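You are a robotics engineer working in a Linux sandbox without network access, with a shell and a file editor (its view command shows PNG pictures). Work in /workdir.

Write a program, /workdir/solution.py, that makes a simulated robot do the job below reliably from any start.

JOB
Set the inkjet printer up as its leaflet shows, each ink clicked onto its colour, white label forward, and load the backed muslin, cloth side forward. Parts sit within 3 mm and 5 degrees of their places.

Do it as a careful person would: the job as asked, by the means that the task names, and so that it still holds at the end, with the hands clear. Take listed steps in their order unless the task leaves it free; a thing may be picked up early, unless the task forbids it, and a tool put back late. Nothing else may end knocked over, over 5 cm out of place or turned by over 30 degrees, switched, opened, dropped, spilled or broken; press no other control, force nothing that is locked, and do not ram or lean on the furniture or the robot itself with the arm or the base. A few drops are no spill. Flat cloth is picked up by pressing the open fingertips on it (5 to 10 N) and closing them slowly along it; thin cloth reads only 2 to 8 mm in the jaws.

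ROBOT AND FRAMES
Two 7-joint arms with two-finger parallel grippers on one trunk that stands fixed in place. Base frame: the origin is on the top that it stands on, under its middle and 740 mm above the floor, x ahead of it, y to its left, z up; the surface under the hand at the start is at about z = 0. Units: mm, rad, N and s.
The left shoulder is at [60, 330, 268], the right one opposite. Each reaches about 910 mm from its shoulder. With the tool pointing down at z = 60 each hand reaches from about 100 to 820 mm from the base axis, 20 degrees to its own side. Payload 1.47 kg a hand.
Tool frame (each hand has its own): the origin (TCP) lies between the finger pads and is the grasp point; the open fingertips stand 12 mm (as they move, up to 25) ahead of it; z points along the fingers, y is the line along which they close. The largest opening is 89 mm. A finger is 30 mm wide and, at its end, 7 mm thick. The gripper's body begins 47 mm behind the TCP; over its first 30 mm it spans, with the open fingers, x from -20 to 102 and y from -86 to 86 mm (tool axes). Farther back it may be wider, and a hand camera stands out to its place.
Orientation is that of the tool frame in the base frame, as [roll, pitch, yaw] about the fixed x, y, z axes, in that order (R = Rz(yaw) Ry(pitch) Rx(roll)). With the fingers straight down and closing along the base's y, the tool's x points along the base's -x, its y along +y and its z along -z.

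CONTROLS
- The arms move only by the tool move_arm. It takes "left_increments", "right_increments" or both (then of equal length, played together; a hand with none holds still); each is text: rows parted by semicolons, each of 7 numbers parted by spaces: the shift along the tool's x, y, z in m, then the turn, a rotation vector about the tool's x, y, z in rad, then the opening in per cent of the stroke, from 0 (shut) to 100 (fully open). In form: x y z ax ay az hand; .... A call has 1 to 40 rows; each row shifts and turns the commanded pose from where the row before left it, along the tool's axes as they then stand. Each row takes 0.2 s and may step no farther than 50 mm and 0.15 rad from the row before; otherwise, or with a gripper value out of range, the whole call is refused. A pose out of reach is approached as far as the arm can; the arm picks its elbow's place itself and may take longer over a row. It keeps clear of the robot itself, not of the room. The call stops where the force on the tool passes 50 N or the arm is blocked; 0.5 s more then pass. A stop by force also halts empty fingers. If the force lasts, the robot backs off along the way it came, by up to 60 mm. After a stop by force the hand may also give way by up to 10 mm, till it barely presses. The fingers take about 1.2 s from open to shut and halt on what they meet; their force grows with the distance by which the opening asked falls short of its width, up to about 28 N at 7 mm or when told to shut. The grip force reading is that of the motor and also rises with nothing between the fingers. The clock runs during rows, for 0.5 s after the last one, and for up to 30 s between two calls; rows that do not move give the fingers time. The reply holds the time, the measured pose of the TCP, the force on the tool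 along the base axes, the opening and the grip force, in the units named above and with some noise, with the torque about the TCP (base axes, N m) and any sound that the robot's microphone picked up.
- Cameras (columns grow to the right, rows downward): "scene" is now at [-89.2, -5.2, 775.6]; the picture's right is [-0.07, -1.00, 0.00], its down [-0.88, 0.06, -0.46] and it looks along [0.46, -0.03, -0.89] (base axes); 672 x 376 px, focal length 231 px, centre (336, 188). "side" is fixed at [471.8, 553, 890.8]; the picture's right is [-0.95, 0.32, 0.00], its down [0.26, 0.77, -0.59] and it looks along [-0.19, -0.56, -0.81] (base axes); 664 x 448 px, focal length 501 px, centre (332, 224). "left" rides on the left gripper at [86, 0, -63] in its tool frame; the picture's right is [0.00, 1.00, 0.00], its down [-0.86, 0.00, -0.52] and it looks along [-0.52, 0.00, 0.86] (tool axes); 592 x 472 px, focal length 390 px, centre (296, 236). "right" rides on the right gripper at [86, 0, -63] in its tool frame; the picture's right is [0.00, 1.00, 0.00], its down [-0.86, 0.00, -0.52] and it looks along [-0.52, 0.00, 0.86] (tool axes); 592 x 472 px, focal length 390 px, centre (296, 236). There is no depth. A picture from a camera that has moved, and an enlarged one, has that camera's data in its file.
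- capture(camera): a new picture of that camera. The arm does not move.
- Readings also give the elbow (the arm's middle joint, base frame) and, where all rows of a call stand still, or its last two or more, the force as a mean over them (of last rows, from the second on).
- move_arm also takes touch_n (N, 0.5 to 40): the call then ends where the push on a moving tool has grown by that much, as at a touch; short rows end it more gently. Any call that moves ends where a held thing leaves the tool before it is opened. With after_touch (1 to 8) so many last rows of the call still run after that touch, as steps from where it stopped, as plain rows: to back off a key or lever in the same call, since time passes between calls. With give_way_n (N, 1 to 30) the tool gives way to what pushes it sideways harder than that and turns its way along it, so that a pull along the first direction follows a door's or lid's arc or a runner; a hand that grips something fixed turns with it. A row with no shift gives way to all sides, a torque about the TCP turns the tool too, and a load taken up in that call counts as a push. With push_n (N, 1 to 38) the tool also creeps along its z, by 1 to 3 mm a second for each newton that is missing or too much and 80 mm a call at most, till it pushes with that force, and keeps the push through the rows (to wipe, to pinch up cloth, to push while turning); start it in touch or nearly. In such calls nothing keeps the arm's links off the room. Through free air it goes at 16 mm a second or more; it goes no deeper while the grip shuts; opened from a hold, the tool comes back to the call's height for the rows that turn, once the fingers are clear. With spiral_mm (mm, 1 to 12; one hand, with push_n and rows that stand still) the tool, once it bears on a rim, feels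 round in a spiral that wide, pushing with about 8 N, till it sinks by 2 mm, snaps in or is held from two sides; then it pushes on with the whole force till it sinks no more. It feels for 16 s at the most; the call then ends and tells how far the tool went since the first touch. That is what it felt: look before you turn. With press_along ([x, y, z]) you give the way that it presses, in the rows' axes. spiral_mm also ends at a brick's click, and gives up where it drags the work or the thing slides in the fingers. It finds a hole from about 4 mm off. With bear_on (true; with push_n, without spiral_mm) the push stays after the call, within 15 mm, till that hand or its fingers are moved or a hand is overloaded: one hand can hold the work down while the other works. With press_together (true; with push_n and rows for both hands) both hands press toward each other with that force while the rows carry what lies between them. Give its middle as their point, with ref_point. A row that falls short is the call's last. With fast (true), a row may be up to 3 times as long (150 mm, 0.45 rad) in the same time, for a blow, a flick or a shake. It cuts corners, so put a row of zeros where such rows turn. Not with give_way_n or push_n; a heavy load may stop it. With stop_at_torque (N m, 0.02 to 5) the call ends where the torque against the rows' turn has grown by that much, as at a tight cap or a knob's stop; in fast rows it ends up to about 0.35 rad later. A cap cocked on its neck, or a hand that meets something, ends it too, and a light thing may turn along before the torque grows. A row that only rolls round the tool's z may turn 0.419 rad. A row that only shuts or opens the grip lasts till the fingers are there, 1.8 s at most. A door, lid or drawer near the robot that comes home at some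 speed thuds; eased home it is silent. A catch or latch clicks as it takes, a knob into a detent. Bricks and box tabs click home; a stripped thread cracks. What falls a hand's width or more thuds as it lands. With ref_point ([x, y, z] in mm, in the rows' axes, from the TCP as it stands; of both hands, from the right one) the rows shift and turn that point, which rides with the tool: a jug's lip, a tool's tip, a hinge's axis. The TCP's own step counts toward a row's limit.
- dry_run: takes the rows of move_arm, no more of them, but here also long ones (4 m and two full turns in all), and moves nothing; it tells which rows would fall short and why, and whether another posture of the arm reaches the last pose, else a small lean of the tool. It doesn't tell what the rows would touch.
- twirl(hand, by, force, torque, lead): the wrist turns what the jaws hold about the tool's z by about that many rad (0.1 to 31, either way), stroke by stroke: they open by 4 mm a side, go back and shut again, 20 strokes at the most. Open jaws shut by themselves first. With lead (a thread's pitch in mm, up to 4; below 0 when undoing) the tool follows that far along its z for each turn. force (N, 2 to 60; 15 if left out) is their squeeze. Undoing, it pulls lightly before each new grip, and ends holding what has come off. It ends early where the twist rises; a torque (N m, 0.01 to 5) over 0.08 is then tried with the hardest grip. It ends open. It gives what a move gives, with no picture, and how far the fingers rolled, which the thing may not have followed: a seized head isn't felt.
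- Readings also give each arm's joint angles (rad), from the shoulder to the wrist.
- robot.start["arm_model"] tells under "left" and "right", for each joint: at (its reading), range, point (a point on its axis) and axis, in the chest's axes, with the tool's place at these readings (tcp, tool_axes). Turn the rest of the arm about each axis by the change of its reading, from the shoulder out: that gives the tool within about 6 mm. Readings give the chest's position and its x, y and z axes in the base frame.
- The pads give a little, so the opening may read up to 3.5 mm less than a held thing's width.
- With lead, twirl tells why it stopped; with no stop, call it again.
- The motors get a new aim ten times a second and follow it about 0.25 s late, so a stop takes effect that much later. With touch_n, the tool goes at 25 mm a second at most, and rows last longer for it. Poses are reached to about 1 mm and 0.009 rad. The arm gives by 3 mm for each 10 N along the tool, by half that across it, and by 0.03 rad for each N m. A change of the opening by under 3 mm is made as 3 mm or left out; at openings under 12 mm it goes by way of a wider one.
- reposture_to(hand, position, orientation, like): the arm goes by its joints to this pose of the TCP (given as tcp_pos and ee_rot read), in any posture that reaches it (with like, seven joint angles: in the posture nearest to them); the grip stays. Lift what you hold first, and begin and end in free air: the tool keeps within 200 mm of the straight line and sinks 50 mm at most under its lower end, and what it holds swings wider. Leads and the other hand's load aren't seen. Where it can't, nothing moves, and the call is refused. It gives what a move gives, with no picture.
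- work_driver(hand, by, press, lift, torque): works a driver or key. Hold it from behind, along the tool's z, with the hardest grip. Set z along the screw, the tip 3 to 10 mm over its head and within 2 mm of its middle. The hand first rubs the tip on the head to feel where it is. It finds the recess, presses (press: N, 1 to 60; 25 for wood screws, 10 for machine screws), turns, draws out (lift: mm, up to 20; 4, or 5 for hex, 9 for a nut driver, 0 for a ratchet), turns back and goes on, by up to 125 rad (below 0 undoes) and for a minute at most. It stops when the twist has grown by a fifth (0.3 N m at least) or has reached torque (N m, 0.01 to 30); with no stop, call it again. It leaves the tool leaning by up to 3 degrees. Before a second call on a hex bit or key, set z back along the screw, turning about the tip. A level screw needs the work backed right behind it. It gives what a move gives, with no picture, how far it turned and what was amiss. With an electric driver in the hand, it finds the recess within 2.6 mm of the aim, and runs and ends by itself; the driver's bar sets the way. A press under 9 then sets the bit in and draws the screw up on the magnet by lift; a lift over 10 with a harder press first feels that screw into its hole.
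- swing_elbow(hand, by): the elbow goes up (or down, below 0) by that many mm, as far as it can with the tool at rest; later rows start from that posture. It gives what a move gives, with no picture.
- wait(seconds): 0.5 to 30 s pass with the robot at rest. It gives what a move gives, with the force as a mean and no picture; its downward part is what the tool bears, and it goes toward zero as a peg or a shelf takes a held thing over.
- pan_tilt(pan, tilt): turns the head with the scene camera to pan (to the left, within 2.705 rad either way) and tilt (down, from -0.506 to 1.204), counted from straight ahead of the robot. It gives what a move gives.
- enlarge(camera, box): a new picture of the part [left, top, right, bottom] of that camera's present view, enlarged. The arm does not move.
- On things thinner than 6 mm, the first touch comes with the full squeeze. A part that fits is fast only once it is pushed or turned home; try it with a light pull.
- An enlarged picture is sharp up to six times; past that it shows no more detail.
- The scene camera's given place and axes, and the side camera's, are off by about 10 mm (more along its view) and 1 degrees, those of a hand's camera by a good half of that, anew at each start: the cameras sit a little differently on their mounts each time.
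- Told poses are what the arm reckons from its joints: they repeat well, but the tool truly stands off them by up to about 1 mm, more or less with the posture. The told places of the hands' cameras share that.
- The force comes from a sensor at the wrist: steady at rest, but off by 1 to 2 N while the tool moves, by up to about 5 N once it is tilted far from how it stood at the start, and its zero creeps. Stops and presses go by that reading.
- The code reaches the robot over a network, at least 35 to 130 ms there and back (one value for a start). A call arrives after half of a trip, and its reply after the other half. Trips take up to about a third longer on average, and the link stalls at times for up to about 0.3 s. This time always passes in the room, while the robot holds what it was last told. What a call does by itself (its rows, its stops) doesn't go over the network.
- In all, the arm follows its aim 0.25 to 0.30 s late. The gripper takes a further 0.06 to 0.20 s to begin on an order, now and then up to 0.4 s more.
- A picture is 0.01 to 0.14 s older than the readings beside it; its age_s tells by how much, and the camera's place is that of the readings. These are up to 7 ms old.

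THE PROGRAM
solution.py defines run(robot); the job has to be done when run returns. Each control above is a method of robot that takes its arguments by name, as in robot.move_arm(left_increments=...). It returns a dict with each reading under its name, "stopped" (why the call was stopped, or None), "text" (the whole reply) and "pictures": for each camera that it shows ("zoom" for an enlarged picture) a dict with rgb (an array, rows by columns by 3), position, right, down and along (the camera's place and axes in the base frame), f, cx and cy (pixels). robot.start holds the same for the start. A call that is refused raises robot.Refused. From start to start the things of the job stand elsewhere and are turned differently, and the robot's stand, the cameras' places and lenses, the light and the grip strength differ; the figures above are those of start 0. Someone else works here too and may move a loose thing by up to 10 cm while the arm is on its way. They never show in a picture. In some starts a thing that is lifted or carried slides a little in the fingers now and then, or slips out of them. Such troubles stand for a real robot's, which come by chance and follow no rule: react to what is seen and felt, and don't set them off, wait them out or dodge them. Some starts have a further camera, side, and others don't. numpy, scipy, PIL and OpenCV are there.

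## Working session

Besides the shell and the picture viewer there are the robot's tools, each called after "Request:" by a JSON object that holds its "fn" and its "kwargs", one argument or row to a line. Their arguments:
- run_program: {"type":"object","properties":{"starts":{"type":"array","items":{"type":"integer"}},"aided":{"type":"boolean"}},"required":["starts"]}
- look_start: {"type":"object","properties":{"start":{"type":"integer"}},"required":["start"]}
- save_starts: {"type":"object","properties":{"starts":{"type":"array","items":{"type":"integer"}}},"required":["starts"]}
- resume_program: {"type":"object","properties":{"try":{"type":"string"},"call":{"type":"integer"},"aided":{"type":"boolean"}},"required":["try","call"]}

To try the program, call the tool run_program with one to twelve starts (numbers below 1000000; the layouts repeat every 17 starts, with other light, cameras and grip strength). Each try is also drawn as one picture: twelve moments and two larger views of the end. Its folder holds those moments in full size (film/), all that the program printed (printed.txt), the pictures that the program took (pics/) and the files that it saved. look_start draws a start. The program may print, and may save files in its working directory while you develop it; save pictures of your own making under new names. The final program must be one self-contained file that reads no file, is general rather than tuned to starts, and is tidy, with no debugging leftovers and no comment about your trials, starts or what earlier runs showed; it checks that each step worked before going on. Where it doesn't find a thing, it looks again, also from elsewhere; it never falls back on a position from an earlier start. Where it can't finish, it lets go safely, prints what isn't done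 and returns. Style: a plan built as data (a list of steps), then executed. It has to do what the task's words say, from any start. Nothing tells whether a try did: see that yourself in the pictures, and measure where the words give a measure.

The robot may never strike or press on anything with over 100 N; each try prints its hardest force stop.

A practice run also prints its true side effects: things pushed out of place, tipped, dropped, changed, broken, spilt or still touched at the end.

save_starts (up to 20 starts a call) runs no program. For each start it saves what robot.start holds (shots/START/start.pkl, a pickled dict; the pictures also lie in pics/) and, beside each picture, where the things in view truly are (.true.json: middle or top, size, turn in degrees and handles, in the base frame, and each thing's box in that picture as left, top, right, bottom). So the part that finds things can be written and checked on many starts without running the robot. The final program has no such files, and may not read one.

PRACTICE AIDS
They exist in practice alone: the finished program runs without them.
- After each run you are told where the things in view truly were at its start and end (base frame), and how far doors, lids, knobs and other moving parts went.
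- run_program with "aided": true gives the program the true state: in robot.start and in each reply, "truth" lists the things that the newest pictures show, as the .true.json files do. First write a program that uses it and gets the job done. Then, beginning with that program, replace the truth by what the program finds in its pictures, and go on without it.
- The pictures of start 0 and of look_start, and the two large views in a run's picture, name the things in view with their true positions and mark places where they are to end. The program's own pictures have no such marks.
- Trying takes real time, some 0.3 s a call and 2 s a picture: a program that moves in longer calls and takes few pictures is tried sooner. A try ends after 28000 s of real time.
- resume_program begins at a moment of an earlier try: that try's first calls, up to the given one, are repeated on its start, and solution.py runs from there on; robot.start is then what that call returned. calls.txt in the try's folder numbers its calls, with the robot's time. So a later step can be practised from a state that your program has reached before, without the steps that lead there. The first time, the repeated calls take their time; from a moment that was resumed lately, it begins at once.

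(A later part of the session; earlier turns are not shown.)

```bash
cd /workdir && cat src/p4* src/p5*
```

```text
# ---------------------------------------------------------------- pictures

LEVEL, TIPPED = (8, 8, 3, 0.003, 0.003, 0.15), (8, 8, 6, 0.15, 0.15, 0.15)


def camera_frame(data):
    result = shift(*data['position'])
    result[:3, :3] = Rotation.from_matrix(np.array([data['right'], data['down'], data['along']]).T).as_matrix()
    return result


def sample(image, where):
    where = np.asarray(where, np.float32)
    return cv2.remap(image, where[..., 0], where[..., 1], cv2.INTER_LINEAR, borderMode=cv2.BORDER_REPLICATE)


@dataclass
class Camera:
    """Where a camera is said to sit on its tool, and how far it truly sits from there."""
    seat: np.ndarray
    offset: np.ndarray = field(default_factory=lambda: np.eye(4))


class Picture:
    def __init__(self, data, camera, screens):
        self.camera, self.screens, self.told = camera, screens, camera_frame(data)
        self.focal, self.middle = data['f'], np.array([data['cx'], data['cy']]) - 0.5
        self.rgb = cv2.GaussianBlur(np.asarray(data['rgb'], np.float32), (0, 0), 0.7)
        self.size = np.array(self.rgb.shape[1::-1])

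    @property
    def frame(self):
        return self.told @ self.camera.offset

    @property
    def eye(self):
        return self.frame[:3, 3]

    def project(self, points):
        local = carry(inverse(self.frame), points)
        return self.focal * local[..., :2] / np.maximum(local[..., 2:], 1) + self.middle

    def sees(self, points, solids=NOTHING):
        pixels = self.project(points)
        seen = ((pixels > 4) & (pixels < self.size - 5)).all(1)
        seen[seen] = ~(solids + self.screens).hide(points[seen], self.eye)
        return seen

    def colours(self, points):
        return sample(self.rgb, self.project(points)[None])[0]

    def plan_view(self, grid, height, solids=NOTHING):
        """The picture as a map of a level plane, and where that map is valid."""
        points = np.dstack([grid, np.full(grid.shape[:2], height)])
        coarse = points[::6, ::6]
        valid = self.sees(coarse.reshape(-1, 3), solids).reshape(coarse.shape[:2]).astype(np.uint8)
        valid = cv2.erode(valid.repeat(6, 0).repeat(6, 1), np.ones((5, 5), np.uint8))
        return sample(self.rgb, self.project(points)), valid[:len(grid), :grid.shape[1]].astype(np.float32)

    def find_edges(self, points, directions, reach):
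        """Search across model edges for picture edges: where they are, their normals and their contrast."""
        pixels = self.project(points)
        along = unit(self.project(points + directions) - pixels)
        normals = along[:, ::-1] * [1, -1]
        steps = np.arange(-reach - 1.5, reach + 1.51, 0.5)
        lines = pixels[:, None] + normals[:, None] * steps[:, None]
        profile = sum(sample(self.rgb, lines + k * along[:, None]) for k in (-2, -1, 0, 1, 2)) / 5
        slope = np.linalg.norm(profile[:, 2:] - profile[:, :-2], axis=2)
        before, here, after = slope[:, :-2], slope[:, 1:-1], slope[:, 2:]
        contrast = here / (1.5 + 0.02 * profile[:, 2:-2].mean(2))
        merit = np.where((here > before) & (here >= after), np.sqrt(np.minimum(contrast, 9)), 0)
        merit *= np.exp(-(steps[2:-2] / (0.9 * reach)) ** 2)
        best = np.arange(len(points)), merit.argmax(1)
        before, here, after = before[best], here[best], after[best]
        offset = steps[2:-2][best[1]] + np.clip((before - after) / np.minimum(before - 2 * here + after, -1e-6), -1, 1) / 4
        return pixels + normals * offset[:, None], normals, contrast[best] * (merit[best] > 0)


def visible_edges(shape, pose, picture, solids):
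    points, directions, owner = shape.edges(carry(inverse(pose), picture.eye))
    seen = picture.sees(carry(pose, points), solids + shape.solid.at(pose))
    seen &= np.abs(dot(unit(carry(inverse(pose), picture.eye) - points), directions)) < 0.95
    return points[seen], directions[seen], owner[seen]


def match_edges(shape, pose, picture, solids, reach):
    points, directions, owner = visible_edges(shape, pose, picture, solids)
    if len(points) < 6:
        return None
    scale = picture.focal / np.linalg.norm(picture.eye - pose[:3, 3])
    shares = np.minimum(1, shape.say / np.bincount(owner)[owner])
    return (points, shares, *picture.find_edges(carry(pose, points), directions @ pose[:3, :3].T, max(reach * scale, 1.5)))


def fit(shape, pose, pictures, solids, spread=LEVEL, axes=None, reaches=(5, 3, 1.5, 1), camera=None, glimpses=None):
    """Move a shape, by about the spread along and about the axes, until its edges lie on the pictures' edges.

    With a camera given, the way that it sits on its tool is found along with the pose. The edges are
    then matched where each picture by itself showed the thing: at its glimpse, a pose in camera axes.
    """
    pivot = shift(*pose[:3, 3])
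    if axes is not None:
        pivot[:3, :3] = axes[:3, :3]
    local = inverse(pivot) @ pose
    spreads = np.r_[spread, (15, 15, 15, 0.02, 0.02, 0.02) if camera else np.full(6, 1e-9)]
    state = np.r_[np.zeros(6), untwist(camera.offset) if camera else np.zeros(6)]
    for reach in reaches:
        matches = [match_edges(shape, picture.frame @ glimpses[k], picture, solids, 1) if glimpses else
                   match_edges(shape, pose, picture, solids, reach) for k, picture in enumerate(pictures)]
        matches = [(picture, *match) for picture, match in zip(pictures, matches) if match]
        for _ in range(3 if matches else 0):
            normal, pull = np.diag(spreads ** -2.0), state * spreads ** -2.0
            for picture, points, shares, found, normals, contrast in matches:
                world, frame = carry(pose, points), picture.frame
                ahead = carry(inverse(frame), world)
                miss = dot(picture.project(world) - found, normals)
                slope = np.c_[normals, -dot(normals, ahead[:, :2]) / ahead[:, 2]] * picture.focal / ahead[:, 2:]
                push = slope @ frame[:3, :3].T
                rows = np.c_[push @ pivot[:3, :3], np.cross(world - pose[:3, 3], push) @ pivot[:3, :3],
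                             -slope, -np.cross(ahead, slope)]
                tolerance = np.maximum(0.25 * reach * picture.focal / ahead[:, 2], 0.5)
                weight = 0.5 * shares * (contrast > 0.8) * np.minimum(contrast / 3, 1) / (1 + (miss / tolerance) ** 2)
                normal += rows.T @ (rows * weight[:, None])
                pull += rows.T @ (miss * weight)
            state -= np.linalg.solve(normal * np.outer(spreads, spreads), pull * spreads) * spreads
            pose = pivot @ twist(state[:6]) @ local
            if camera:
                camera.offset = twist(state[6:])
    return pose


def agreement(shape, pose, pictures, solids, slack=0.6):
    """The share of the shape's visible edges that the pictures show within the slack, from 0 to 1."""
    votes, total = 0, 12
    for picture in pictures:
        match = match_edges(shape, pose, picture, solids, 2 * slack)
        if match:
            points, shares, found, normals, contrast = match
            allowed = max(slack * picture.focal / np.linalg.norm(picture.eye - pose[:3, 3]), 0.9)
            miss = dot(picture.project(carry(pose, points)) - found, normals)
            votes += (shares * np.clip(contrast - 0.6, 0, 1) / (1 + (miss / allowed) ** 4)).sum()
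            total += shares.sum()
    return votes / total


def typical(values):
    """The median of the values that are known, or NaN."""
    known = [value for value in values if not np.isnan(value).any()]
    return np.median(known, 0) if known else math.nan


def shown_part(points, pose, eye, solids):
    """The points of a patch that an eye has a fair view of; none where that is the smaller part."""
    normal, points = pose[:3, np.ptp(points, axis=0).argmin()], carry(pose, points)
    seen = ~solids.hide(points, eye)
    return points[seen & (seen.mean() > 0.45) & (abs(unit(eye - points[0]) @ normal) > 0.25)]


def patch_colours(points, pose, pictures, solids):
    """The logarithm of a patch's colour in each picture, NaN where it does not show."""
    result = np.full((len(pictures), 3), math.nan)
    for k, picture in enumerate(pictures):
        shown = shown_part(points, pose, picture.eye, solids)
        shown = shown[picture.sees(shown)]
        if len(shown) > 4:
            result[k] = np.log(np.median(picture.colours(shown), 0) + 8)
    return result


def mark_strength(shape, pose, pictures, solids):
    """How plainly the shape's marks show where this pose has them, NaN where they are out of sight."""
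    strengths, solids = [], solids + shape.solid.at(pose)
    for *patches, weights in shape.marks:
        first, second = (patch_colours(points, pose, pictures, solids) @ weights for points in patches)
        strengths.append(typical(first - second))
        if math.isnan(strengths[-1]) and not weights.sum():
            strengths[-1] = typical(first) - typical(second)
    return typical(strengths)


class EdgeMap:
    """The edges that the pictures agree on at each height over an area, for finding outlines in it."""
    BINS = 12

    def __init__(self, pictures, area, cell, solids=NOTHING):
        self.pictures, self.cell, self.solids, self.layers = pictures, cell, solids, {}
        self.grid = np.dstack(np.meshgrid(np.arange(*area[:2], cell), np.arange(*area[2:], cell)))

    def layer(self, height):
        if height not in self.layers:
            total, views = np.zeros((self.BINS,) + self.grid.shape[:2], np.float32), 0.15
            for picture in self.pictures:
                image, valid = picture.plan_view(self.grid, height, self.solids)
                if valid.any():
                    image = cv2.GaussianBlur(np.log(image + 30), (0, 0), 0.7)
                    gx, gy = cv2.Sobel(image, -1, 1, 0, scale=1 / 8), cv2.Sobel(image, -1, 0, 1, scale=1 / 8)
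                    xx, yy, xy = (cv2.GaussianBlur(dot(a, b), (0, 0), 0.8) for a, b in ((gx, gx), (gy, gy), (gx, gy)))
                    power = xx + yy + np.float32(0.035 ** 2)
                    for k in range(self.BINS):
                        angle = 2 * math.pi * k / self.BINS
                        total[k] += valid * np.maximum(((yy - xx) * math.cos(angle) - 2 * xy * math.sin(angle)) / power, 0) ** 2
                    views = views + valid
            self.layers[height] = total / views
        return self.layers[height]

    def search(self, shape, rest, height, count):
        """Where the shape's outline from above, with its origin at that height, matches best: scores and poses."""
        above = carry(inverse(rest), [0, 0, 1e5])
        points, directions, owner = shape.edges(above)
        shown = ~shape.solid.hide(points, above)
        points, directions = carry(rest, points), carry(rest, directions)
        shown &= (np.abs(directions[:, 2]) < 0.5) & (points[:, 2] > points[:, 2].max() - shape.outline_depth)
        shown &= np.arange(len(points)) % max(1, shown.sum() // 45) == 0
        points, directions, owner = points[shown], directions[shown], owner[shown]
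        reach = np.linalg.norm(points[:, :2], axis=1).max()
        pad, (rows, columns) = int(reach / self.cell) + 2, self.grid.shape[:2]
        levels = [int(6 * round((height + z) / 6)) for z in points[:, 2]]
        maps = {z: np.pad(self.layer(z), ((0, 0), (pad, pad), (pad, pad))) for z in set(levels)}
        best, best_yaw = np.zeros((2, rows, columns), np.float32)
        for yaw in np.arange(0, shape.period, math.degrees(2 * self.cell / reach)):
            cells = np.round(carry(turn('z', yaw), points)[:, :2] / self.cell).astype(int) + pad
            bins = np.round((np.degrees(np.arctan2(directions[:, 1], directions[:, 0])) + yaw) * self.BINS / 180)
            score = np.zeros_like(best)
            for line in np.unique(owner):
                members = np.flatnonzero(owner == line)
                score += np.sqrt(len(members) * sum(
                    maps[levels[k]][int(bins[k]) % self.BINS, cells[k, 1]:, cells[k, 0]:][:rows, :columns] for k in members))
            best_yaw[score > best] = yaw
            best = np.maximum(best, score)
        peaks = np.argwhere((best == cv2.dilate(best, np.ones((7, 7), np.uint8))) & (best > 0.3 * len(points)))
        peaks = peaks[np.argsort(-best[tuple(peaks.T)])[:count]]
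        return [(best[r, c] / len(points), shift(*self.grid[r, c], height) @ turn('z', best_yaw[r, c]) @ rest) for r, c in peaks]


def glimpse_printer(picture, area):
    """Where one picture shows the printer, without trusting the camera's place: how well, and the pose."""
    edges, found = EdgeMap([picture], area, 4.0), [(0.0, None)]
    for height, flip in itertools.product((-12, 0, 12), (0, 180)):
        for _, guess in edges.search(PRINTER, np.eye(4), height, 1):
            pose = fit(PRINTER, guess @ turn('z', flip), [picture], NOTHING, (15, 15, 15, 0.03, 0.03, 0.1),
                       reaches=(7, 4, 2.5, 1.5, 1))
            shown = len(visible_edges(PRINTER, pose, picture, NOTHING)[0])
            found.append((agreement(PRINTER, pose, [picture], NOTHING) * min(1, shown / 330), pose))
    return max(found, key=lambda pair: pair[0])


def upright(pose, height):
    return shift(*pose[:2, 3], height) @ turn('z', math.degrees(math.atan2(pose[1, 0], pose[0, 0])))


def calibrate(pictures, area):
    """Find how a camera sits on its tool from its pictures of the printer; give the printer's pose."""
    sightings = [(picture, *glimpse_printer(picture, area)) for picture in pictures]
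    sightings = sorted((s for s in sightings if s[1] > 0.6), key=lambda s: -s[1])
    sightings = [s for s in sightings if apart(s[2], sightings[0][2])[1] < 10]
    if len(sightings) < 3:
        return None
    return fit(PRINTER, upright(sightings[0][2], 0), [s[0] for s in sightings], NOTHING, (30, 30, 1e-3, 1e-4, 1e-4, 0.1),
               reaches=(100, 20, 8, 4), camera=pictures[0].camera, glimpses=[inverse(s[0].frame) @ s[2] for s in sightings])


# ---------------------------------------------------------------- the scene

WORKTOP = (-40, 560, -760, 680)
TABLE = Boxes.spanning((-500, 900, -1300, 1300, -50, 0), (700, 900, -1300, 1300, 0, 900))
TRUNK = Boxes.spanning((-48, 48, -48, 48, 0, 75), (-150, 35, -35, 35, 0, 145), (-160, -50, -45, 45, 0, 900))
UNEXPLORED = Boxes.spanning((140, 700, -900, 900, 0, 160), (520, 700, -900, 900, 0, 270))
UNEXPLORED_SIDE = Boxes.spanning((150, 900, -1300, -530, 0, 900), (-500, 900, -1300, -620, 0, 900))
CRADLES = Boxes.spanning(*[(*centred(x, 0, 3.5, 9.5), -22, 8) for x in (-82, 82)])
RACK = Boxes.spanning((-60, 60, -9, 9, 0, 34))
SEEN, CONFIRMED, CERTAIN = 0.42, 0.5, 0.66


@dataclass(eq=False)
class Thing:
    """One thing: its pose (None while it is lost) and how much a close look has told about it."""
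    name: str
    shape: Shape
    pose: np.ndarray = None
    last_place: np.ndarray = None
    former: list = ()
    inspected: bool = False
    oriented: bool = False
    clicked: bool = False
    seat: np.ndarray = None
    tint: np.ndarray = None

    @property
    def solid(self):
        return self.shape.solid.at(self.pose)

    @property
    def outline(self):
        return LABELLED_CARTRIDGE if self.shape is CARTRIDGE and self.oriented else self.shape

    def lose(self):
        self.last_place, self.pose, self.tint = self.pose[:3, 3], None, None
        self.inspected = self.oriented = self.clicked = False


def levelled(pose):
    """The pose, turned by the least that brings one of its axes upright."""
    axis = np.abs(pose[2, :3]).argmax()
    tilt = np.cross(pose[:3, axis] * np.sign(pose[2, axis]), [0, 0, 1])
    result = pose.copy()
    result[:3, :3] = cv2.Rodrigues(unit(tilt) * math.asin(np.linalg.norm(tilt)))[0] @ pose[:3, :3]
    return result


def around(place, reach):
    return (max(place[0] - reach, WORKTOP[0]), min(place[0] + reach, WORKTOP[1]),
            max(place[1] - reach, WORKTOP[2]), min(place[1] + reach, WORKTOP[3]))


class Scene:
    """What is known of the room and of the things in it."""

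    def __init__(self, things):
        self.things, self.printer, self.trays = things, Thing('printer', PRINTER), []
        self.keep_out, self.fittings = UNEXPLORED + UNEXPLORED_SIDE, NOTHING

    def bodies(self, without=()):
        """All that is sure to block a view."""
        return sum((thing.solid for thing in (self.printer, *self.things)
                    if thing.pose is not None and thing not in without), TRUNK)

    def solids(self, without=()):
        """All that a hand has to keep clear of."""
        return sum((tray.solid for tray in self.trays), self.bodies(without) + self.fittings + self.keep_out + TABLE)

    def floor(self, place):
        on_tray = any((np.abs(carry(inverse(tray.pose), place)[:2]) < (125, 140)).all() for tray in self.trays)
        return TRAY_FLOOR if on_tray else 0

    def refine(self, thing, guess, pictures, slack=0.6):
        """Fit a thing to the pictures, lying level unless they show it tipped: how well it fits, and the pose."""
        shape, bodies = thing.outline, self.bodies([thing])
        level = fit(shape, levelled(guess), pictures, bodies, reaches=(7, 5, 3, 1.5, 1))
        tipped = fit(shape, guess if apart(guess, level)[1] > 4 else level, pictures, bodies, TIPPED)
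        scores = [agreement(shape, pose, pictures, bodies, slack) for pose in (level, tipped)]
        if scores[1] > scores[0] + 0.06:
            return scores[1], tipped
        level = levelled(level)
        hovers = level[2, 3] - shape.height(level) - self.floor(level[:3, 3])
        return scores[0], shift(z=-hovers * (abs(hovers) < 2.8)) @ level

    def map_trays(self, pictures):
        """Find the trays. The wall and the leaflet are kept clear of by zones beside and behind the right one."""
        bodies, found, self.trays = self.bodies(), [], []
        guesses = EdgeMap(pictures, WORKTOP, 3.0, bodies).search(TRAY, np.eye(4), 0, 7)
        for (_, guess), mistake in itertools.product(guesses, TRAY.mistakes):
            pose = fit(TRAY, guess @ mistake, pictures, bodies, (8, 8, 0.1, 1e-4, 1e-4, 0.1), reaches=(3, 2, 1.5))
            found.append((agreement(TRAY, pose, pictures, bodies, 1.0), upright(pose, 0)))
        for score, pose in sorted(found, key=lambda pair: -pair[0]):
            if score > SEEN and all(apart(pose, other.pose)[0] > 200 for other in (self.printer, *self.trays)):
                self.trays = (self.trays + [Thing('tray', TRAY, pose)])[:2]
        if len(self.trays) < 2:
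            return False
        x, y = min((tray.pose[:2, 3] for tray in self.trays), key=lambda place: place[1])
        wall = Boxes.spanning((150, 900, -1300, y - 430, 0, 900), (-500, 900, -1300, y - 390, 0, 250),
                              (-500, 900, -1300, y - 520, 0, 900))
        leaflet = Boxes.spanning((0, 200, -280, 280, 0, 320)).at(shift(x + 135, y) @ turn('y', 30))
        self.keep_out = wall + leaflet
        return True

    def map_shirt(self, pictures):
        """Add the green heap of cloth, as columns that reach as high as the pictures allow."""
        grid = np.dstack(np.meshgrid(np.arange(*WORKTOP[:2], 16), np.arange(*WORKTOP[2:], 16)))
        tops, bodies = np.zeros(grid.shape[:2]), self.bodies()
        for height in range(10, 120, 20):
            green = views = 0
            for picture in pictures:
                image, _ = picture.plan_view(grid, height)
                points = np.dstack([grid, np.full(tops.shape, height)]).reshape(-1, 3)
                seen = picture.sees(points, bodies).reshape(tops.shape)
                green += seen & (image[..., 1] > 1.1 * image[..., 0]) & (image[..., 1] > 0.93 * image[..., 2])
                views += seen
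            filled = ((green > 0.6 * views) & (tops == height - 10)).astype(np.uint8)
            if height == 10:
                filled = cv2.morphologyEx(filled, cv2.MORPH_OPEN, np.ones((3, 3)))
            tops += 20 * filled
        self.fittings += Boxes.spanning(*[(*centred(*place, 8, 8), 0, top) for place, top in zip(grid[tops > 0], tops[tops > 0])])

    def map_holders(self):
        """Add the cradles and racks that things were found standing in."""
        for thing in self.things:
            if thing.pose is not None and thing.shape is ROLLER and thing.pose[2, 3] > 19:
                self.fittings += CRADLES.at(thing.pose)
            if thing.pose is not None and thing.shape in (SUPPORT, SHEET):
                self.fittings += RACK.at(upright(thing.pose, 0))

    def best_fit(self, thing, guess, pictures, slack=0.6):
        """Refine a guess, and also those that a shape with a repeating outline could be mistaken for."""
        shape, bodies = thing.shape, self.bodies([thing])
        fits = [self.refine(thing, guess @ mistake, pictures, slack) for mistake in shape.mistakes]
        for lean in shape.leans:
            pose = fit(shape, levelled(guess) @ lean, pictures, bodies, (4, 3, 0.5, 0.05, 0.01, 0.02), guess, (4, 2, 1.5, 1))
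            fits.append((agreement(shape, pose, pictures, bodies, slack) + 0.05, pose))
        return max(fits, key=lambda pair: pair[0])

    def fits_in(self, thing, pose):
        """Whether a thing could be at a pose without cutting into another."""
        return thing.shape.solid.at(pose).clearance(self.bodies([thing]) + TABLE) > -3.5

    def _guesses(self, thing, searches, count):
        """Where a thing may be: first where it came from or was bound for, or in its holder, then wherever its outline seems to be."""
        shape, bodies = thing.shape, self.bodies()
        yield [*thing.former, *(tray.pose @ end @ shift(*shape.on_tray) for tray in self.trays for end in EITHER_END if shape.on_tray)]
        for edges, floors, leans in searches:
            guesses = []
            for rest in shape.rests:
                peaks = [peak for floor, lean in itertools.product(floors, leans)
                         for peak in edges.search(shape, lean @ rest, shape.height(lean @ rest) + floor, 60 // len(floors))]
                poses = np.reshape([pose for _, pose in sorted(peaks, key=lambda peak: -peak[0])], (-1, 4, 4))
                guesses += list(poses[shape.solid.at(poses).clearance(bodies) > -6][:count])
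            yield guesses

    def sightings(self, thing, pictures, searches, count=5):
        """The poses at which the pictures may show a thing, search by search and the likeliest first."""
        for guesses in self._guesses(thing, searches, count):
            fits = [self.best_fit(thing, guess, pictures, 1.0) for guess in guesses]
            yield [(score, pose) for score, pose in sorted(fits, key=lambda pair: -pair[0]) if score > SEEN]

    def searches(self, pictures, area, fallen=False):
        """Edge maps with the heights and leans to try in them. A fallen thing may lean, and lie on or in the printer."""
        edges, level = EdgeMap(pictures, area, 1.5, self.bodies()), [np.eye(4)]
        if not fallen:
            return [(edges, [TRAY_FLOOR - 1], level)]
        inside = EdgeMap(pictures, around(self.printer.pose[:3, 3], 150), 1.5, self.bodies())
        leans = [turn('x', 30) @ turn('z', yaw) for yaw in (0, 90)]
        return [(edges, [TRAY_FLOOR - 1], level), (inside, range(34, 100, 6), level),
                (edges, [TRAY_FLOOR - 1], leans), (inside, range(34, 80, 10), leans)]

    def spot_all(self, pictures):
        """Give each thing the best pose that pictures of the whole worktop offer."""
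        searches = self.searches(pictures, WORKTOP)
        for shape in (SHEET, SUPPORT, ROLLER, HEAD, PAD, COVER, CARTRIDGE):
            lost = [thing for thing in self.things if thing.shape is shape]
            for score, pose in itertools.chain.from_iterable(self.sightings(lost[0], pictures, searches, len(lost) + 4)):
                if self.fits_in(lost[0], pose):
                    lost.pop(0).pose = pose
                    note('spotted', pose, score)
                if not lost:
                    break

    def free_places(self, thing, foot):
        """Bare spots at an easy distance from an arm's foot; first those with most room for the thing and the hand."""
        left = max(tray.pose[1, 3] for tray in self.trays) + 125
        places = np.array([(x, y, self.floor((x, y, 0))) for x in range(80, 440, 15) for y in range(WORKTOP[2], int(left), 15)
                           if 240 < math.hypot(x - foot[0], y - foot[1]) < 450], float)
        half, frames = 0.8 * thing.shape.radius + 5, np.array([shift(*place) for place in places])
        probes = Boxes.spanning((-half, half, -half, half, 0, 1)).at(frames)
        rims = sum((Boxes(tray.solid.frames[1:], tray.solid.halves[1:]) for tray in self.trays), NOTHING)
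        others = self.bodies([thing]) + self.fittings + self.keep_out
        room = probes.clearance(others.grown([0, 0, 10]), 45)
        tall = others.frames[:, 2, 3] + others.halves[:, 2] > 60
        headroom = probes.clearance(Boxes(others.frames[tall], others.halves[tall]).grown([0, 0, 10]), 110)
        merit = np.where((probes.clearance(rims) > 3) & (room > 10), room + 0.5 * headroom, -math.inf)
        merit -= 0.02 * np.linalg.norm(places - thing.pose[:3, 3], axis=1)
        chosen = []
        while len(chosen) < 4 and merit.max() > -math.inf:
            chosen.append(places[merit.argmax()])
            merit[np.linalg.norm(places - chosen[-1], axis=1) < 60] = -math.inf
        return chosen
```

```bash
cd /workdir && cat src/p6* src/p7*
```

```text
# ---------------------------------------------------------------- hands

SWING_ROOM, HOVER = 25.0, 70.0
APPROACH, RELEASE = 8.0, 4.5


class Refusal(Trouble):
    """The robot would not make a move."""


class Hand:
    """One arm with its gripper and camera, and what it holds."""

    def __init__(self, robot, name, scene):
        self.robot, self.name, self.scene = robot, name, scene
        self.arm = Arm(robot.start, name)
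        self.reading = robot.start
        self.camera = Camera(inverse(self.pose) @ camera_frame(robot.start['pictures'][name]))
        self.opening = self.gap
        self.held = self.hold = self.grip = self.source = self.other = None

    @property
    def pose(self):
        result = shift(*self.reading[self.name + '_tcp_pos'])
        result[:3, :3] = Rotation.from_euler('xyz', self.reading[self.name + '_ee_rot']).as_matrix()
        return result

    @property
    def joints(self):
        return np.array(self.reading[self.name + '_joint angles'])

    @property
    def gap(self):
        return self.reading[self.name + '_finger_gap']

    def boxes(self):
        gripper = (finger_boxes(self.gap) + palm_boxes(self.gap)).at(self.pose)
        links = self.arm.link_boxes(self.joints[None])
        return gripper + Boxes(links.frames[0], links.halves)

    def surroundings(self, without=()):
        return self.scene.solids([self.held, *without]) + self.other.boxes() + self.other.arm.column

    def room(self, joints, gap, obstacles, load=NOTHING):
        """The least clearance of the arm, its gripper with the space in its jaws, and a load, in each of the postures."""
        jaws = Boxes.spanning((-15, 15, -gap / 2, gap / 2, -47, tip_reach(gap)))
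        gripper = (finger_boxes(gap) + jaws + palm_boxes(gap) + load).at(self.arm.tool_poses(joints))
        return np.minimum.reduce([gripper.clearance(obstacles + self.arm.column),
                                  self.arm.link_boxes(joints).clearance(obstacles),
                                  self.arm.link_boxes(joints, 2).clearance(self.arm.column)])

    def _load(self):
        return self.held.shape.solid.at(self.hold) if self.held else NOTHING

    def _order(self, control, **arguments):
        try:
            self.reading = getattr(self.robot, control)(**arguments)
        except self.robot.Refused as refusal:
            raise Refusal(f'the {self.name} arm refused a move: {refusal}') from None
        if self.held:
            self.held.pose = self.pose @ self.hold
            if not self.feels(self.grip):
                thing, self.held = self.held, None
                thing.lose()
                raise Trouble(f'the {thing.name} slipped out of the fingers')
        return self.reading

    def feels(self, grip):
        """Whether the shut fingers stand as far apart as this grip should hold them."""
        return max(grip.width - 4.5, 0.5 * grip.width) < self.gap < grip.width + 4.5

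    def take(self, thing, grip):
        """Shut the fingers on a thing, which centres it between them and squares it to their pads."""
        self.open_to(0)
        self.stay(2)
        if not self.feels(grip):
            self.open_to(max(grip.opening(APPROACH), self.gap + 6))
            return False
        askew = untwist(inverse(self.pose) @ thing.pose @ grip.pose) * [1, 0, 1, 0, 1, 0]
        self.held, self.grip, self.source, self.hold = thing, grip, thing.pose, twist(askew) @ inverse(grip.pose)
        return True

    def let_go(self):
        self.held.inspected, self.held = False, None
        self.open_to(self.grip.opening(RELEASE))
        self.stay(2)

    def _through(self, poses):
        """The rows that lead through the poses."""
        moves = [untwist(inverse(before) @ pose) for before, pose in zip([self.pose, *poses], poses)]
        return self._text(np.array(moves) / [1000, 1000, 1000, 1, 1, 1])

    def _rows(self, goal, step):
        """The rows of a straight line, about a step long each."""
        motion = untwist(inverse(self.pose) @ goal)
        count = max(1, math.ceil(np.linalg.norm(motion[:3]) / step), math.ceil(np.linalg.norm(motion[3:]) / 0.1))
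        return self._through([self.pose @ twist(share * motion) for share in np.linspace(0, 1, min(count, 40) + 1)[1:]])

    def _text(self, rows):
        share = 100 * min(self.opening / FULL_GAP, 1)
        return {self.name + '_increments': ';'.join(' '.join(f'{v:.6f}' for v in (*row, share)) for row in rows)}

    def stay(self, rows=1, **guards):
        return self._order('move_arm', **self._text(np.zeros((rows, 6))), **guards)

    def open_to(self, gap):
        if abs(gap - self.opening) > 0.1:
            self.opening = gap
            self.stay()

    def glide(self, goal, step=35.0):
        """Move in a straight line through free air."""
        stopped = self._order('move_arm', **self._rows(goal, step))['stopped']
        if not stopped and apart(self.pose, goal)[0] > 4:
            self._order('move_arm', **self._rows(goal, step))
        self._check_arrival(goal)

    def rise(self, height=HOVER):
        self.glide(shift(z=height) @ self.pose, 15.0)

    def align(self, goal):
        """Go to a pose nearby, and correct what the arm leaves of the way."""
        for _ in range(4):
            distance, angle = apart(self.pose, goal)
            if distance > 0.25 or angle > 0.12:
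                self.glide(goal, 15.0)

    def feel_to(self, goal, force=6.0, step=2.0):
        """Move slowly in a straight line; tell whether a touch ended the move."""
        return bool(self._order('move_arm', **self._rows(goal, step), touch_n=force)['stopped'])

    def can_glide(self, goal):
        return 'would fall short: row' not in self.robot.dry_run(**self._rows(goal, 35.0))['text']

    def _check_arrival(self, goal):
        distance, angle = apart(self.pose, goal)
        if distance > 6 or angle > 3:
            raise Trouble(f'the {self.name} hand fell short: {self.reading["stopped"]}')

    def _swing(self, begin, end):
        """Go from posture to posture, in parts where the tool would stray far from a straight line."""
        poses = self.arm.tool_poses(np.linspace(begin, end, 9))
        places = poses[:, :3, 3]
        strays = np.linalg.norm(places - np.linspace(places[0], places[-1], 9), axis=1).max()
        if strays > 140 or places[:, 2].min() < places[[0, -1], 2].min() - 30:
            self._swing(begin, (begin + end) / 2)
            self._swing((begin + end) / 2, end)
        elif np.abs(end - begin).max() > 0.003:
            try:
                self._order('reposture_to', hand=self.name, position=places[-1].tolist(), like=end.tolist(),
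                            orientation=Rotation.from_matrix(poses[-1, :3, :3]).as_euler('xyz').tolist())
            except Refusal:
                note('refused swing', begin.round(2).tolist(), end.round(2).tolist(), places[0], places[-1])
                poses = self.arm.tool_poses(np.linspace(begin, end, int(np.abs(end - begin).sum() / 0.08) + 2))
                for first in range(1, len(poses), 40):
                    self._order('move_arm', **self._through(poses[first:first + 40]))
                    self._check_arrival(poses[first:first + 40][-1])
            self._check_arrival(poses[-1])

    def _ladder(self, joints, obstacles):
        """The posture, and those straight above it that can be reached without coming nearer to anything."""
        heights = np.arange(0, 281, 20)
        poses = np.array([shift(z=z) for z in heights]) @ self.arm.tool_poses(joints[None])
        postures, reached = self.arm.solve(poses, np.tile(joints, (len(poses), 1)))
        postures[0] = joints
        room = self.room(postures, self.gap, obstacles, self._load())
        smooth = np.abs(np.diff(postures, axis=0, prepend=postures[:1])).max(1) < 0.6
        usable = np.logical_and.accumulate(reached & smooth & (room >= min(room[0], 10) - 2))
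        return [(heights[k], poses[k], postures[k], room[k]) for k in (0, 2, 5, 9, 14) if usable[k] or k == 0]

    def _route(self, begin, end):
        """The lowest clear way between two postures, as the rungs above them that a swing can join."""
        obstacles = self.surroundings()
        pairs = itertools.product(self._ladder(begin, obstacles), self._ladder(end, obstacles))
        pairs = sorted(pairs, key=lambda pair: pair[0][0] + pair[1][0])
        for least in (SWING_ROOM, 10, -math.inf):
            for first, last in pairs:
                needed = min(SWING_ROOM, first[3], last[3])
                count = int(np.abs(last[2] - first[2]).max() / 0.05) + 3
                if needed >= least and self.room(np.linspace(first[2], last[2], count), self.gap, obstacles,
                                                 self._load()).min() >= needed - 1:
                    return first, last
        return None

    def travel(self, goal, joints=None):
        """Carry the hand to a pose, clear of all that is known."""
        if joints is None:
            (joints,), (reached,) = self.arm.solve(goal[None])
            if not reached:
                raise Trouble(f'the {self.name} hand cannot reach there')
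        for stops in ([joints], [self._high_posture(0), joints]):
            routes = [self._route(begin, end) for begin, end in zip([self.joints] + stops, stops)]
            if all(routes):
                break
        else:
            raise Trouble(f'the {self.name} hand has no clear way')
        for (first, last), stop in zip(routes, stops):
            if first[0]:
                self.glide(first[1])
            self._swing(self.joints, last[2])
            self._order('wait', seconds=0.5)
            if last[0]:
                self.glide(self.arm.tool_poses(stop[None])[0])

    def hover(self, goal):
        """Travel to above a tool pose, in a posture from which the arm can come straight down to it."""
        above = shift(z=HOVER) @ goal
        joints, reached = self.arm.solve(above[None], self.arm.solve(goal[None])[0])
        self.travel(above, joints[0] if reached[0] else None)
        self.align(above)

    def costs(self, tools, grips, margin, obstacles):
        """How risky it is to come down to each tool pose with its grip; infinite where that cannot be done."""
        costs, widths = np.full(len(tools), math.inf), np.array([grip.width for grip in grips])
        lifts = np.array([shift(z=z) for z in (0, 4, 16, 30, 50, HOVER)])[:, None]
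        for grip in {grip.width: grip for grip in grips}.values():
            chosen = np.flatnonzero((widths == grip.width) & (tools[:, 2, 2] < -0.4))
            gripper = finger_boxes(grip.opening(margin)) + finger_boxes(grip.width) + palm_boxes(grip.opening(margin))
            chosen = chosen[gripper.at(tools[chosen]).clearance(obstacles, 2) > 1.2]
            if not len(chosen):
                continue
            poses = lifts @ tools[chosen]
            room = gripper.at(poses).clearance(obstacles, 7)
            low, reached = self.arm.solve(poses[0])
            high, follows = self.arm.solve(poses[-1], low)
            usable = reached & follows & (room.min(0) > 1.2) & (np.abs(high - low).max(1) < 1)
            squeeze = np.maximum(0, 22 - gripper.at(poses).clearance(self.arm.column).min(0))
            usable &= squeeze < 14
            for joints in (low, high):
                usable &= self.arm.link_boxes(joints).clearance(obstacles) > 10
                usable &= self.arm.link_boxes(joints, 2).clearance(self.arm.column) > 10
            cost = self.arm.strain(low) + self.arm.strain(high) + 0.5 * (7 - room[1:].min(0)) + 3 * (1 + poses[0, :, 2, 2])
            costs[chosen[usable]] = (cost + 0.4 * squeeze)[usable]
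        return costs

    def _high_posture(self, bearing):
        heading = turn('z', bearing * np.sign(self.arm.foot[1]))
        goal = shift(*self.arm.foot) @ heading @ shift(230, 0, 400) @ turn('z', 180) @ DOWN
        return self.arm.solve(goal[None])[0][0]

    def park(self, bearings=(45, 30, 15, 0)):
        """Get out of the way: high up, and turned as far outward as the room allows."""
        postures = np.array([self._high_posture(bearing) for bearing in bearings])
        clear = self.room(postures, FULL_GAP, self.surroundings()) >= SWING_ROOM
        joints = postures[clear.argmax() if clear.any() else -1]
        if np.abs(joints - self.joints).max() > 0.2:
            self.travel(self.arm.tool_poses(joints[None])[0], joints)

    def viewpoints(self, target, distance, tilts):
        """The clear places from which the camera looks at a point: tool poses, postures and their effort."""
        aims = [shift(*target) @ turn('z', yaw) @ turn('y', -tilt) @ turn('z', 90) @ turn('x', 180) @ shift(z=-distance)
                for yaw in range(0, 360, 15) for tilt in tilts]
        poses = np.array(aims) @ inverse(self.camera.seat)
        joints, reached = self.arm.solve(poses)
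        gap = self.gap if self.held else FULL_GAP
        clear = reached & (self.room(joints, gap, self.surroundings(), self._load()) >= SWING_ROOM)
        poses, joints = poses[clear], joints[clear]
        return poses, joints, self.arm.strain(joints) + 0.15 * np.abs(joints - self.joints).max(1, initial=0)

    def look(self, target, distance, tilts, merit, zoom=1.0):
        """Take a picture of a point from the clear viewpoint whose eye has most merit; None without one."""
        if not self.held and self.room(self.joints[None], FULL_GAP, self.surroundings())[0] > 5:
            self.open_to(FULL_GAP)
        for farther in (1, 1.25, 1.6):
            poses, joints, effort = self.viewpoints(target, distance * farther, tilts)
            merits = np.array([merit(frame[:3, 3]) for frame in poses @ self.camera.seat]) - effort
            for k in np.argsort(-merits)[:3]:
                try:
                    self.travel(poses[k], joints[k])
                except Trouble:
                    continue
                if not self.held:
                    self.open_to(FULL_GAP)
                return self.snap(zoom * farther if zoom > 1 else 1)
        return None

    def snap(self, zoom=1.0):
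        if zoom > 1:
            size = np.array(self.robot.start['pictures'][self.name]['rgb'].shape[1::-1])
            box = np.r_[size * (1 - 1 / zoom), size * (1 + 1 / zoom)] / 2
            data = self.robot.enlarge(camera=self.name, box=[int(v) for v in box])['pictures']['zoom']
        else:
            data = self.robot.capture(camera=self.name)['pictures'][self.name]
        palm = palm_boxes(self.gap)
        gripper = finger_boxes(self.gap).grown(0.8) + Boxes(palm.frames[:-1], palm.halves[:-1])
        return Picture(data, self.camera, gripper.at(self.pose) + self.other.boxes() + self.arm.column)


# ---------------------------------------------------------------- looking

SURVEY = {'left': [(330, 480, 0), (330, 310, -40), (330, 150, 30), (280, 0, 0)],
          'right': [(330, -350, 0), (330, -170, -20), (330, 30, 0), (170, -130, 0)]}
PRINTER_VIEWS = ((-85, 20), (0, 10), (85, 20), (130, 35))


class Lost(Trouble):
    """A thing was sought everywhere and not found."""


def bearing(origin, point):
    return math.degrees(math.atan2(point[1] - origin[1], point[0] - origin[0]))


def angle_between(first, second):
    return abs((first - second + 180) % 360 - 180)


class Observer:
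    """Looks about with the hand cameras and keeps the scene up to date."""

    def __init__(self, scene, hands):
        self.scene, self.hands = scene, hands

    def hands_for(self, place):
        return sorted(self.hands.values(), key=lambda hand: np.linalg.norm(hand.arm.foot - place))

    def overview(self, hand, target, side, distance=480, tilts=(10, 20)):
        """A wide picture of a point, from the side that lies so many degrees round from straight beyond it."""
        wanted = bearing(hand.arm.foot, target) + side
        hand.other.park()
        picture = hand.look(target, distance, tilts, lambda eye: -angle_between(bearing(target, eye), wanted) / 45)
        return [picture] if picture else []

    def survey(self, side=0):
        """Wide pictures of the trays and of the printer between them."""
        return [picture for name, views in SURVEY.items() for x, y, turned in views
                for picture in self.overview(self.hands[name], (x, y, 0), turned + side)]

    def survey_parts(self, side=0):
        """Wide pictures of what lies about the right tray and about the right arm's foot."""
        hand = self.hands['right']
        x, y = min((tray.pose[:2, 3] for tray in self.scene.trays), key=lambda place: place[1])
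        targets = [(x - 40, y, 0), (x - 60, y - 160, 0), (x - 190, y - 150, 0), (x - 190, y + 20, 0)]
        return [picture for target in targets for picture in self.overview(hand, target, side, 400)]

    def calibrate_on_printer(self, hand, pictures):
        """Find the printer, and from several pictures of it how this hand's camera sits."""
        own, printer = [picture for picture in pictures if picture.camera is hand.camera], self.scene.printer
        pose = printer.pose
        if pose is None:
            pose = max((glimpse_printer(picture, WORKTOP) for picture in own), key=lambda pair: pair[0])[1]
        if pose is None:
            return False
        close = [picture for side, tilt in PRINTER_VIEWS
                 for picture in self.overview(hand, (*pose[:2, 3], 80), side, 330, (tilt,))]
        pictures += close
        pose = calibrate(own + close, around(pose[:3, 3], 260))
        printer.pose = printer.pose if pose is None else pose
        return pose is not None

    def calibrate_close_by(self, hand, pictures):
        """Sharpen a camera's calibration with pictures from low over the printer, turning only the wrist."""
        printer, own = self.scene.printer, [picture for picture in pictures if picture.camera is hand.camera]
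        joints = hand.arm.solve((shift(*carry(printer.pose, (0, -17, 160))) @ DOWN)[None])[0]
        hand.other.park()
        for joints[0, 6] in (-2.35, -0.8, 0.8, 2.35):
            with contextlib.suppress(Trouble):
                hand.travel(hand.arm.tool_poses(joints)[0], joints[0])
                own.append(hand.snap())
        note('camera', hand.name, untwist(hand.camera.offset))
        printer.pose = upright(fit(PRINTER, printer.pose, own, self.scene.bodies([printer]), (3, 3, 1e-3, 1e-4, 1e-4, 0.02),
                                   reaches=(3, 2, 1.5, 1), camera=hand.camera), 0)
        note('camera', printer, printer.pose, untwist(hand.camera.offset), *own[-4:])

    def explore(self):
        """Find the printer, the trays, the things of the job and whatever stands in the way."""
        scene, pictures, uncalibrated = self.scene, [], [self.hands['left'], self.hands['right']]
        self.hands['left'].park((30,))
        for side in (0, 50, -50):
            pictures += self.survey(side)
            uncalibrated = [hand for hand in uncalibrated if not self.calibrate_on_printer(hand, pictures)]
            if not uncalibrated and scene.map_trays(pictures):
                break
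        else:
            raise Trouble('the printer and its trays were not found')
        scene.keep_out, zones = scene.keep_out + UNEXPLORED, scene.keep_out
        pictures += self.survey_parts()
        scene.spot_all(pictures)
        scene.map_shirt(pictures)
        scene.map_holders()
        scene.keep_out = zones
        for hand in self.hands.values():
            self.calibrate_close_by(hand, pictures)

    def _close_up(self, thing, pictures, unseen_ways):
        """Another picture of a thing: unobstructed, from a new side, and showing marks not seen so far."""
        shape, middle = thing.shape, thing.pose[:3, 3]
        others = self.scene.bodies([thing])
        outline = carry(thing.pose, shape.edges(np.array([0, 0, 1e3]))[0][::4])
        patches = [(points, thing.pose @ way, others + shape.solid.at(thing.pose @ way))
                   for way in unseen_ways for mark in shape.marks for points in mark[:2]]
        patches = [(points, pose, bodies) for points, pose, bodies in patches
                   if np.isnan(patch_colours(points, pose, pictures, bodies)).all()]

        def merit(eye, screens):
            novelty = min([100] + [angle_between(bearing(middle, eye), bearing(middle, p.eye)) for p in pictures])
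            shown = [len(shown_part(points, pose, eye, screens + bodies)) > 0 for points, pose, bodies in patches]
            return novelty / 40 - 4 * (others + screens).hide(outline, eye).mean() + 3 * sum(shown) / max(len(shown), 1)

        distance = 215 + 0.85 * shape.radius
        for hand in self.hands_for(middle):
            hand.other.park()
            picture = hand.look(middle, distance, (10, 22, 34, 46), lambda eye: merit(eye, hand.arm.column),
                                min(1.8, max(1.0, 0.42 * distance / shape.radius)))
            if picture:
                return picture
        return None

    def inspect(self, thing):
        """Look at a thing from close by until its pose is sure and its marks are read; False if it is not there."""
        shape, pictures, unseen = thing.shape, [], thing.shape.ways
        if thing.oriented:
            unseen = unseen[:1]
        for _ in range(5):
            picture = self._close_up(thing, pictures, unseen)
            pictures += [picture] if picture else []
            if not pictures:
                break
            score, pose = self.scene.best_fit(thing, thing.pose, pictures)
            note('view', thing, pose, score, pictures[-1])
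            if score > CONFIRMED and len(pictures) > 1:
                thing.pose = pose
                unseen = self._read_marks(thing, pictures)
                if not unseen:
                    break
            elif len(pictures) > 2:
                break
        if len(pictures) < 2 or score <= (CONFIRMED if thing.oriented else CERTAIN) or not self.scene.fits_in(thing, pose):
            thing.lose()
            return False
        if thing.outline is not shape:
            thing.pose = self.scene.refine(thing, thing.pose, pictures)[1]
        thing.inspected = True
        note('inspected', thing, thing.pose, score)
        return True

    def _read_marks(self, thing, pictures):
        """Turn a thing's pose the way that its marks say; give the ways that are still worth a look."""
        shape, bodies, pose = thing.shape, self.scene.bodies([thing]), thing.pose
        if not shape.marks:
            thing.oriented = True
            return []
        strengths = np.array([mark_strength(shape, pose @ way, pictures, bodies) for way in shape.ways])
        best = 0 if thing.oriented and strengths[0] > 0.25 else np.nan_to_num(strengths, nan=0.2).argmax()
        thing.pose, thing.oriented, thing.tint = pose @ shape.ways[best], bool(strengths[best] > 0.25), None
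        note('marks', strengths)
        if thing.oriented and shape is CARTRIDGE:
            bodies += thing.solid
            tints = patch_colours(BESIDE_LABEL, thing.pose, pictures, bodies) - patch_colours(LABEL, thing.pose, pictures, bodies)
            thing.tint = np.exp(tints[np.nanargmin(tints.sum(1))])
        if strengths[best] > 0.38:
            return []
        return [inverse(shape.ways[best]) @ way for way, strength in zip(shape.ways, strengths)
                if math.isnan(strength) and (pose @ way)[2, 2] > -0.7]

    def _search(self, thing, pictures, area, refuted):
        """Inspect the places where wide pictures seem to show a lost thing, the plain ones first; tell whether it was found."""
        searches, doubtful = self.scene.searches(pictures, area, thing.last_place is not None), []
        for sightings in itertools.chain(self.scene.sightings(thing, pictures, searches), [None]):
            if sightings is None:
                sightings = sorted(doubtful, key=lambda pair: -pair[0])
            else:
                doubtful += [(score, pose) for score, pose in sightings if score <= CERTAIN]
                sightings = [(score, pose) for score, pose in sightings if score > CERTAIN]
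            for score, pose in [pair for pair in sightings if self.scene.fits_in(thing, pair[1])][:3]:
                if all(np.linalg.norm(pose[:3, 3] - place) > 8 for place in refuted):
                    note('spotted', thing, pose, score)
                    refuted.append(pose[:3, 3])
                    thing.pose = pose
                    if self.inspect(thing):
                        return True
        return False

    def locate(self, thing):
        """Make sure of a thing's pose. If it is not where it was, search there and then everywhere."""
        if thing.pose is not None and self.inspect(thing):
            return
        place, refuted = thing.last_place, []
        if place is not None:
            hand = self.hands_for(place)[0]
            pictures = [picture for side in (-90, 0, 90)
                        for picture in self.overview(hand, (*place[:2], 20), side, 380, (10, 20, 30))]
            if self._search(thing, pictures, around(place, 190), refuted):
                return
        for side in (40, -40):
            if self._search(thing, self.survey(side) + self.survey_parts(side), WORKTOP, refuted):
                return
        raise Lost(f'the {thing.name} was not found')
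```

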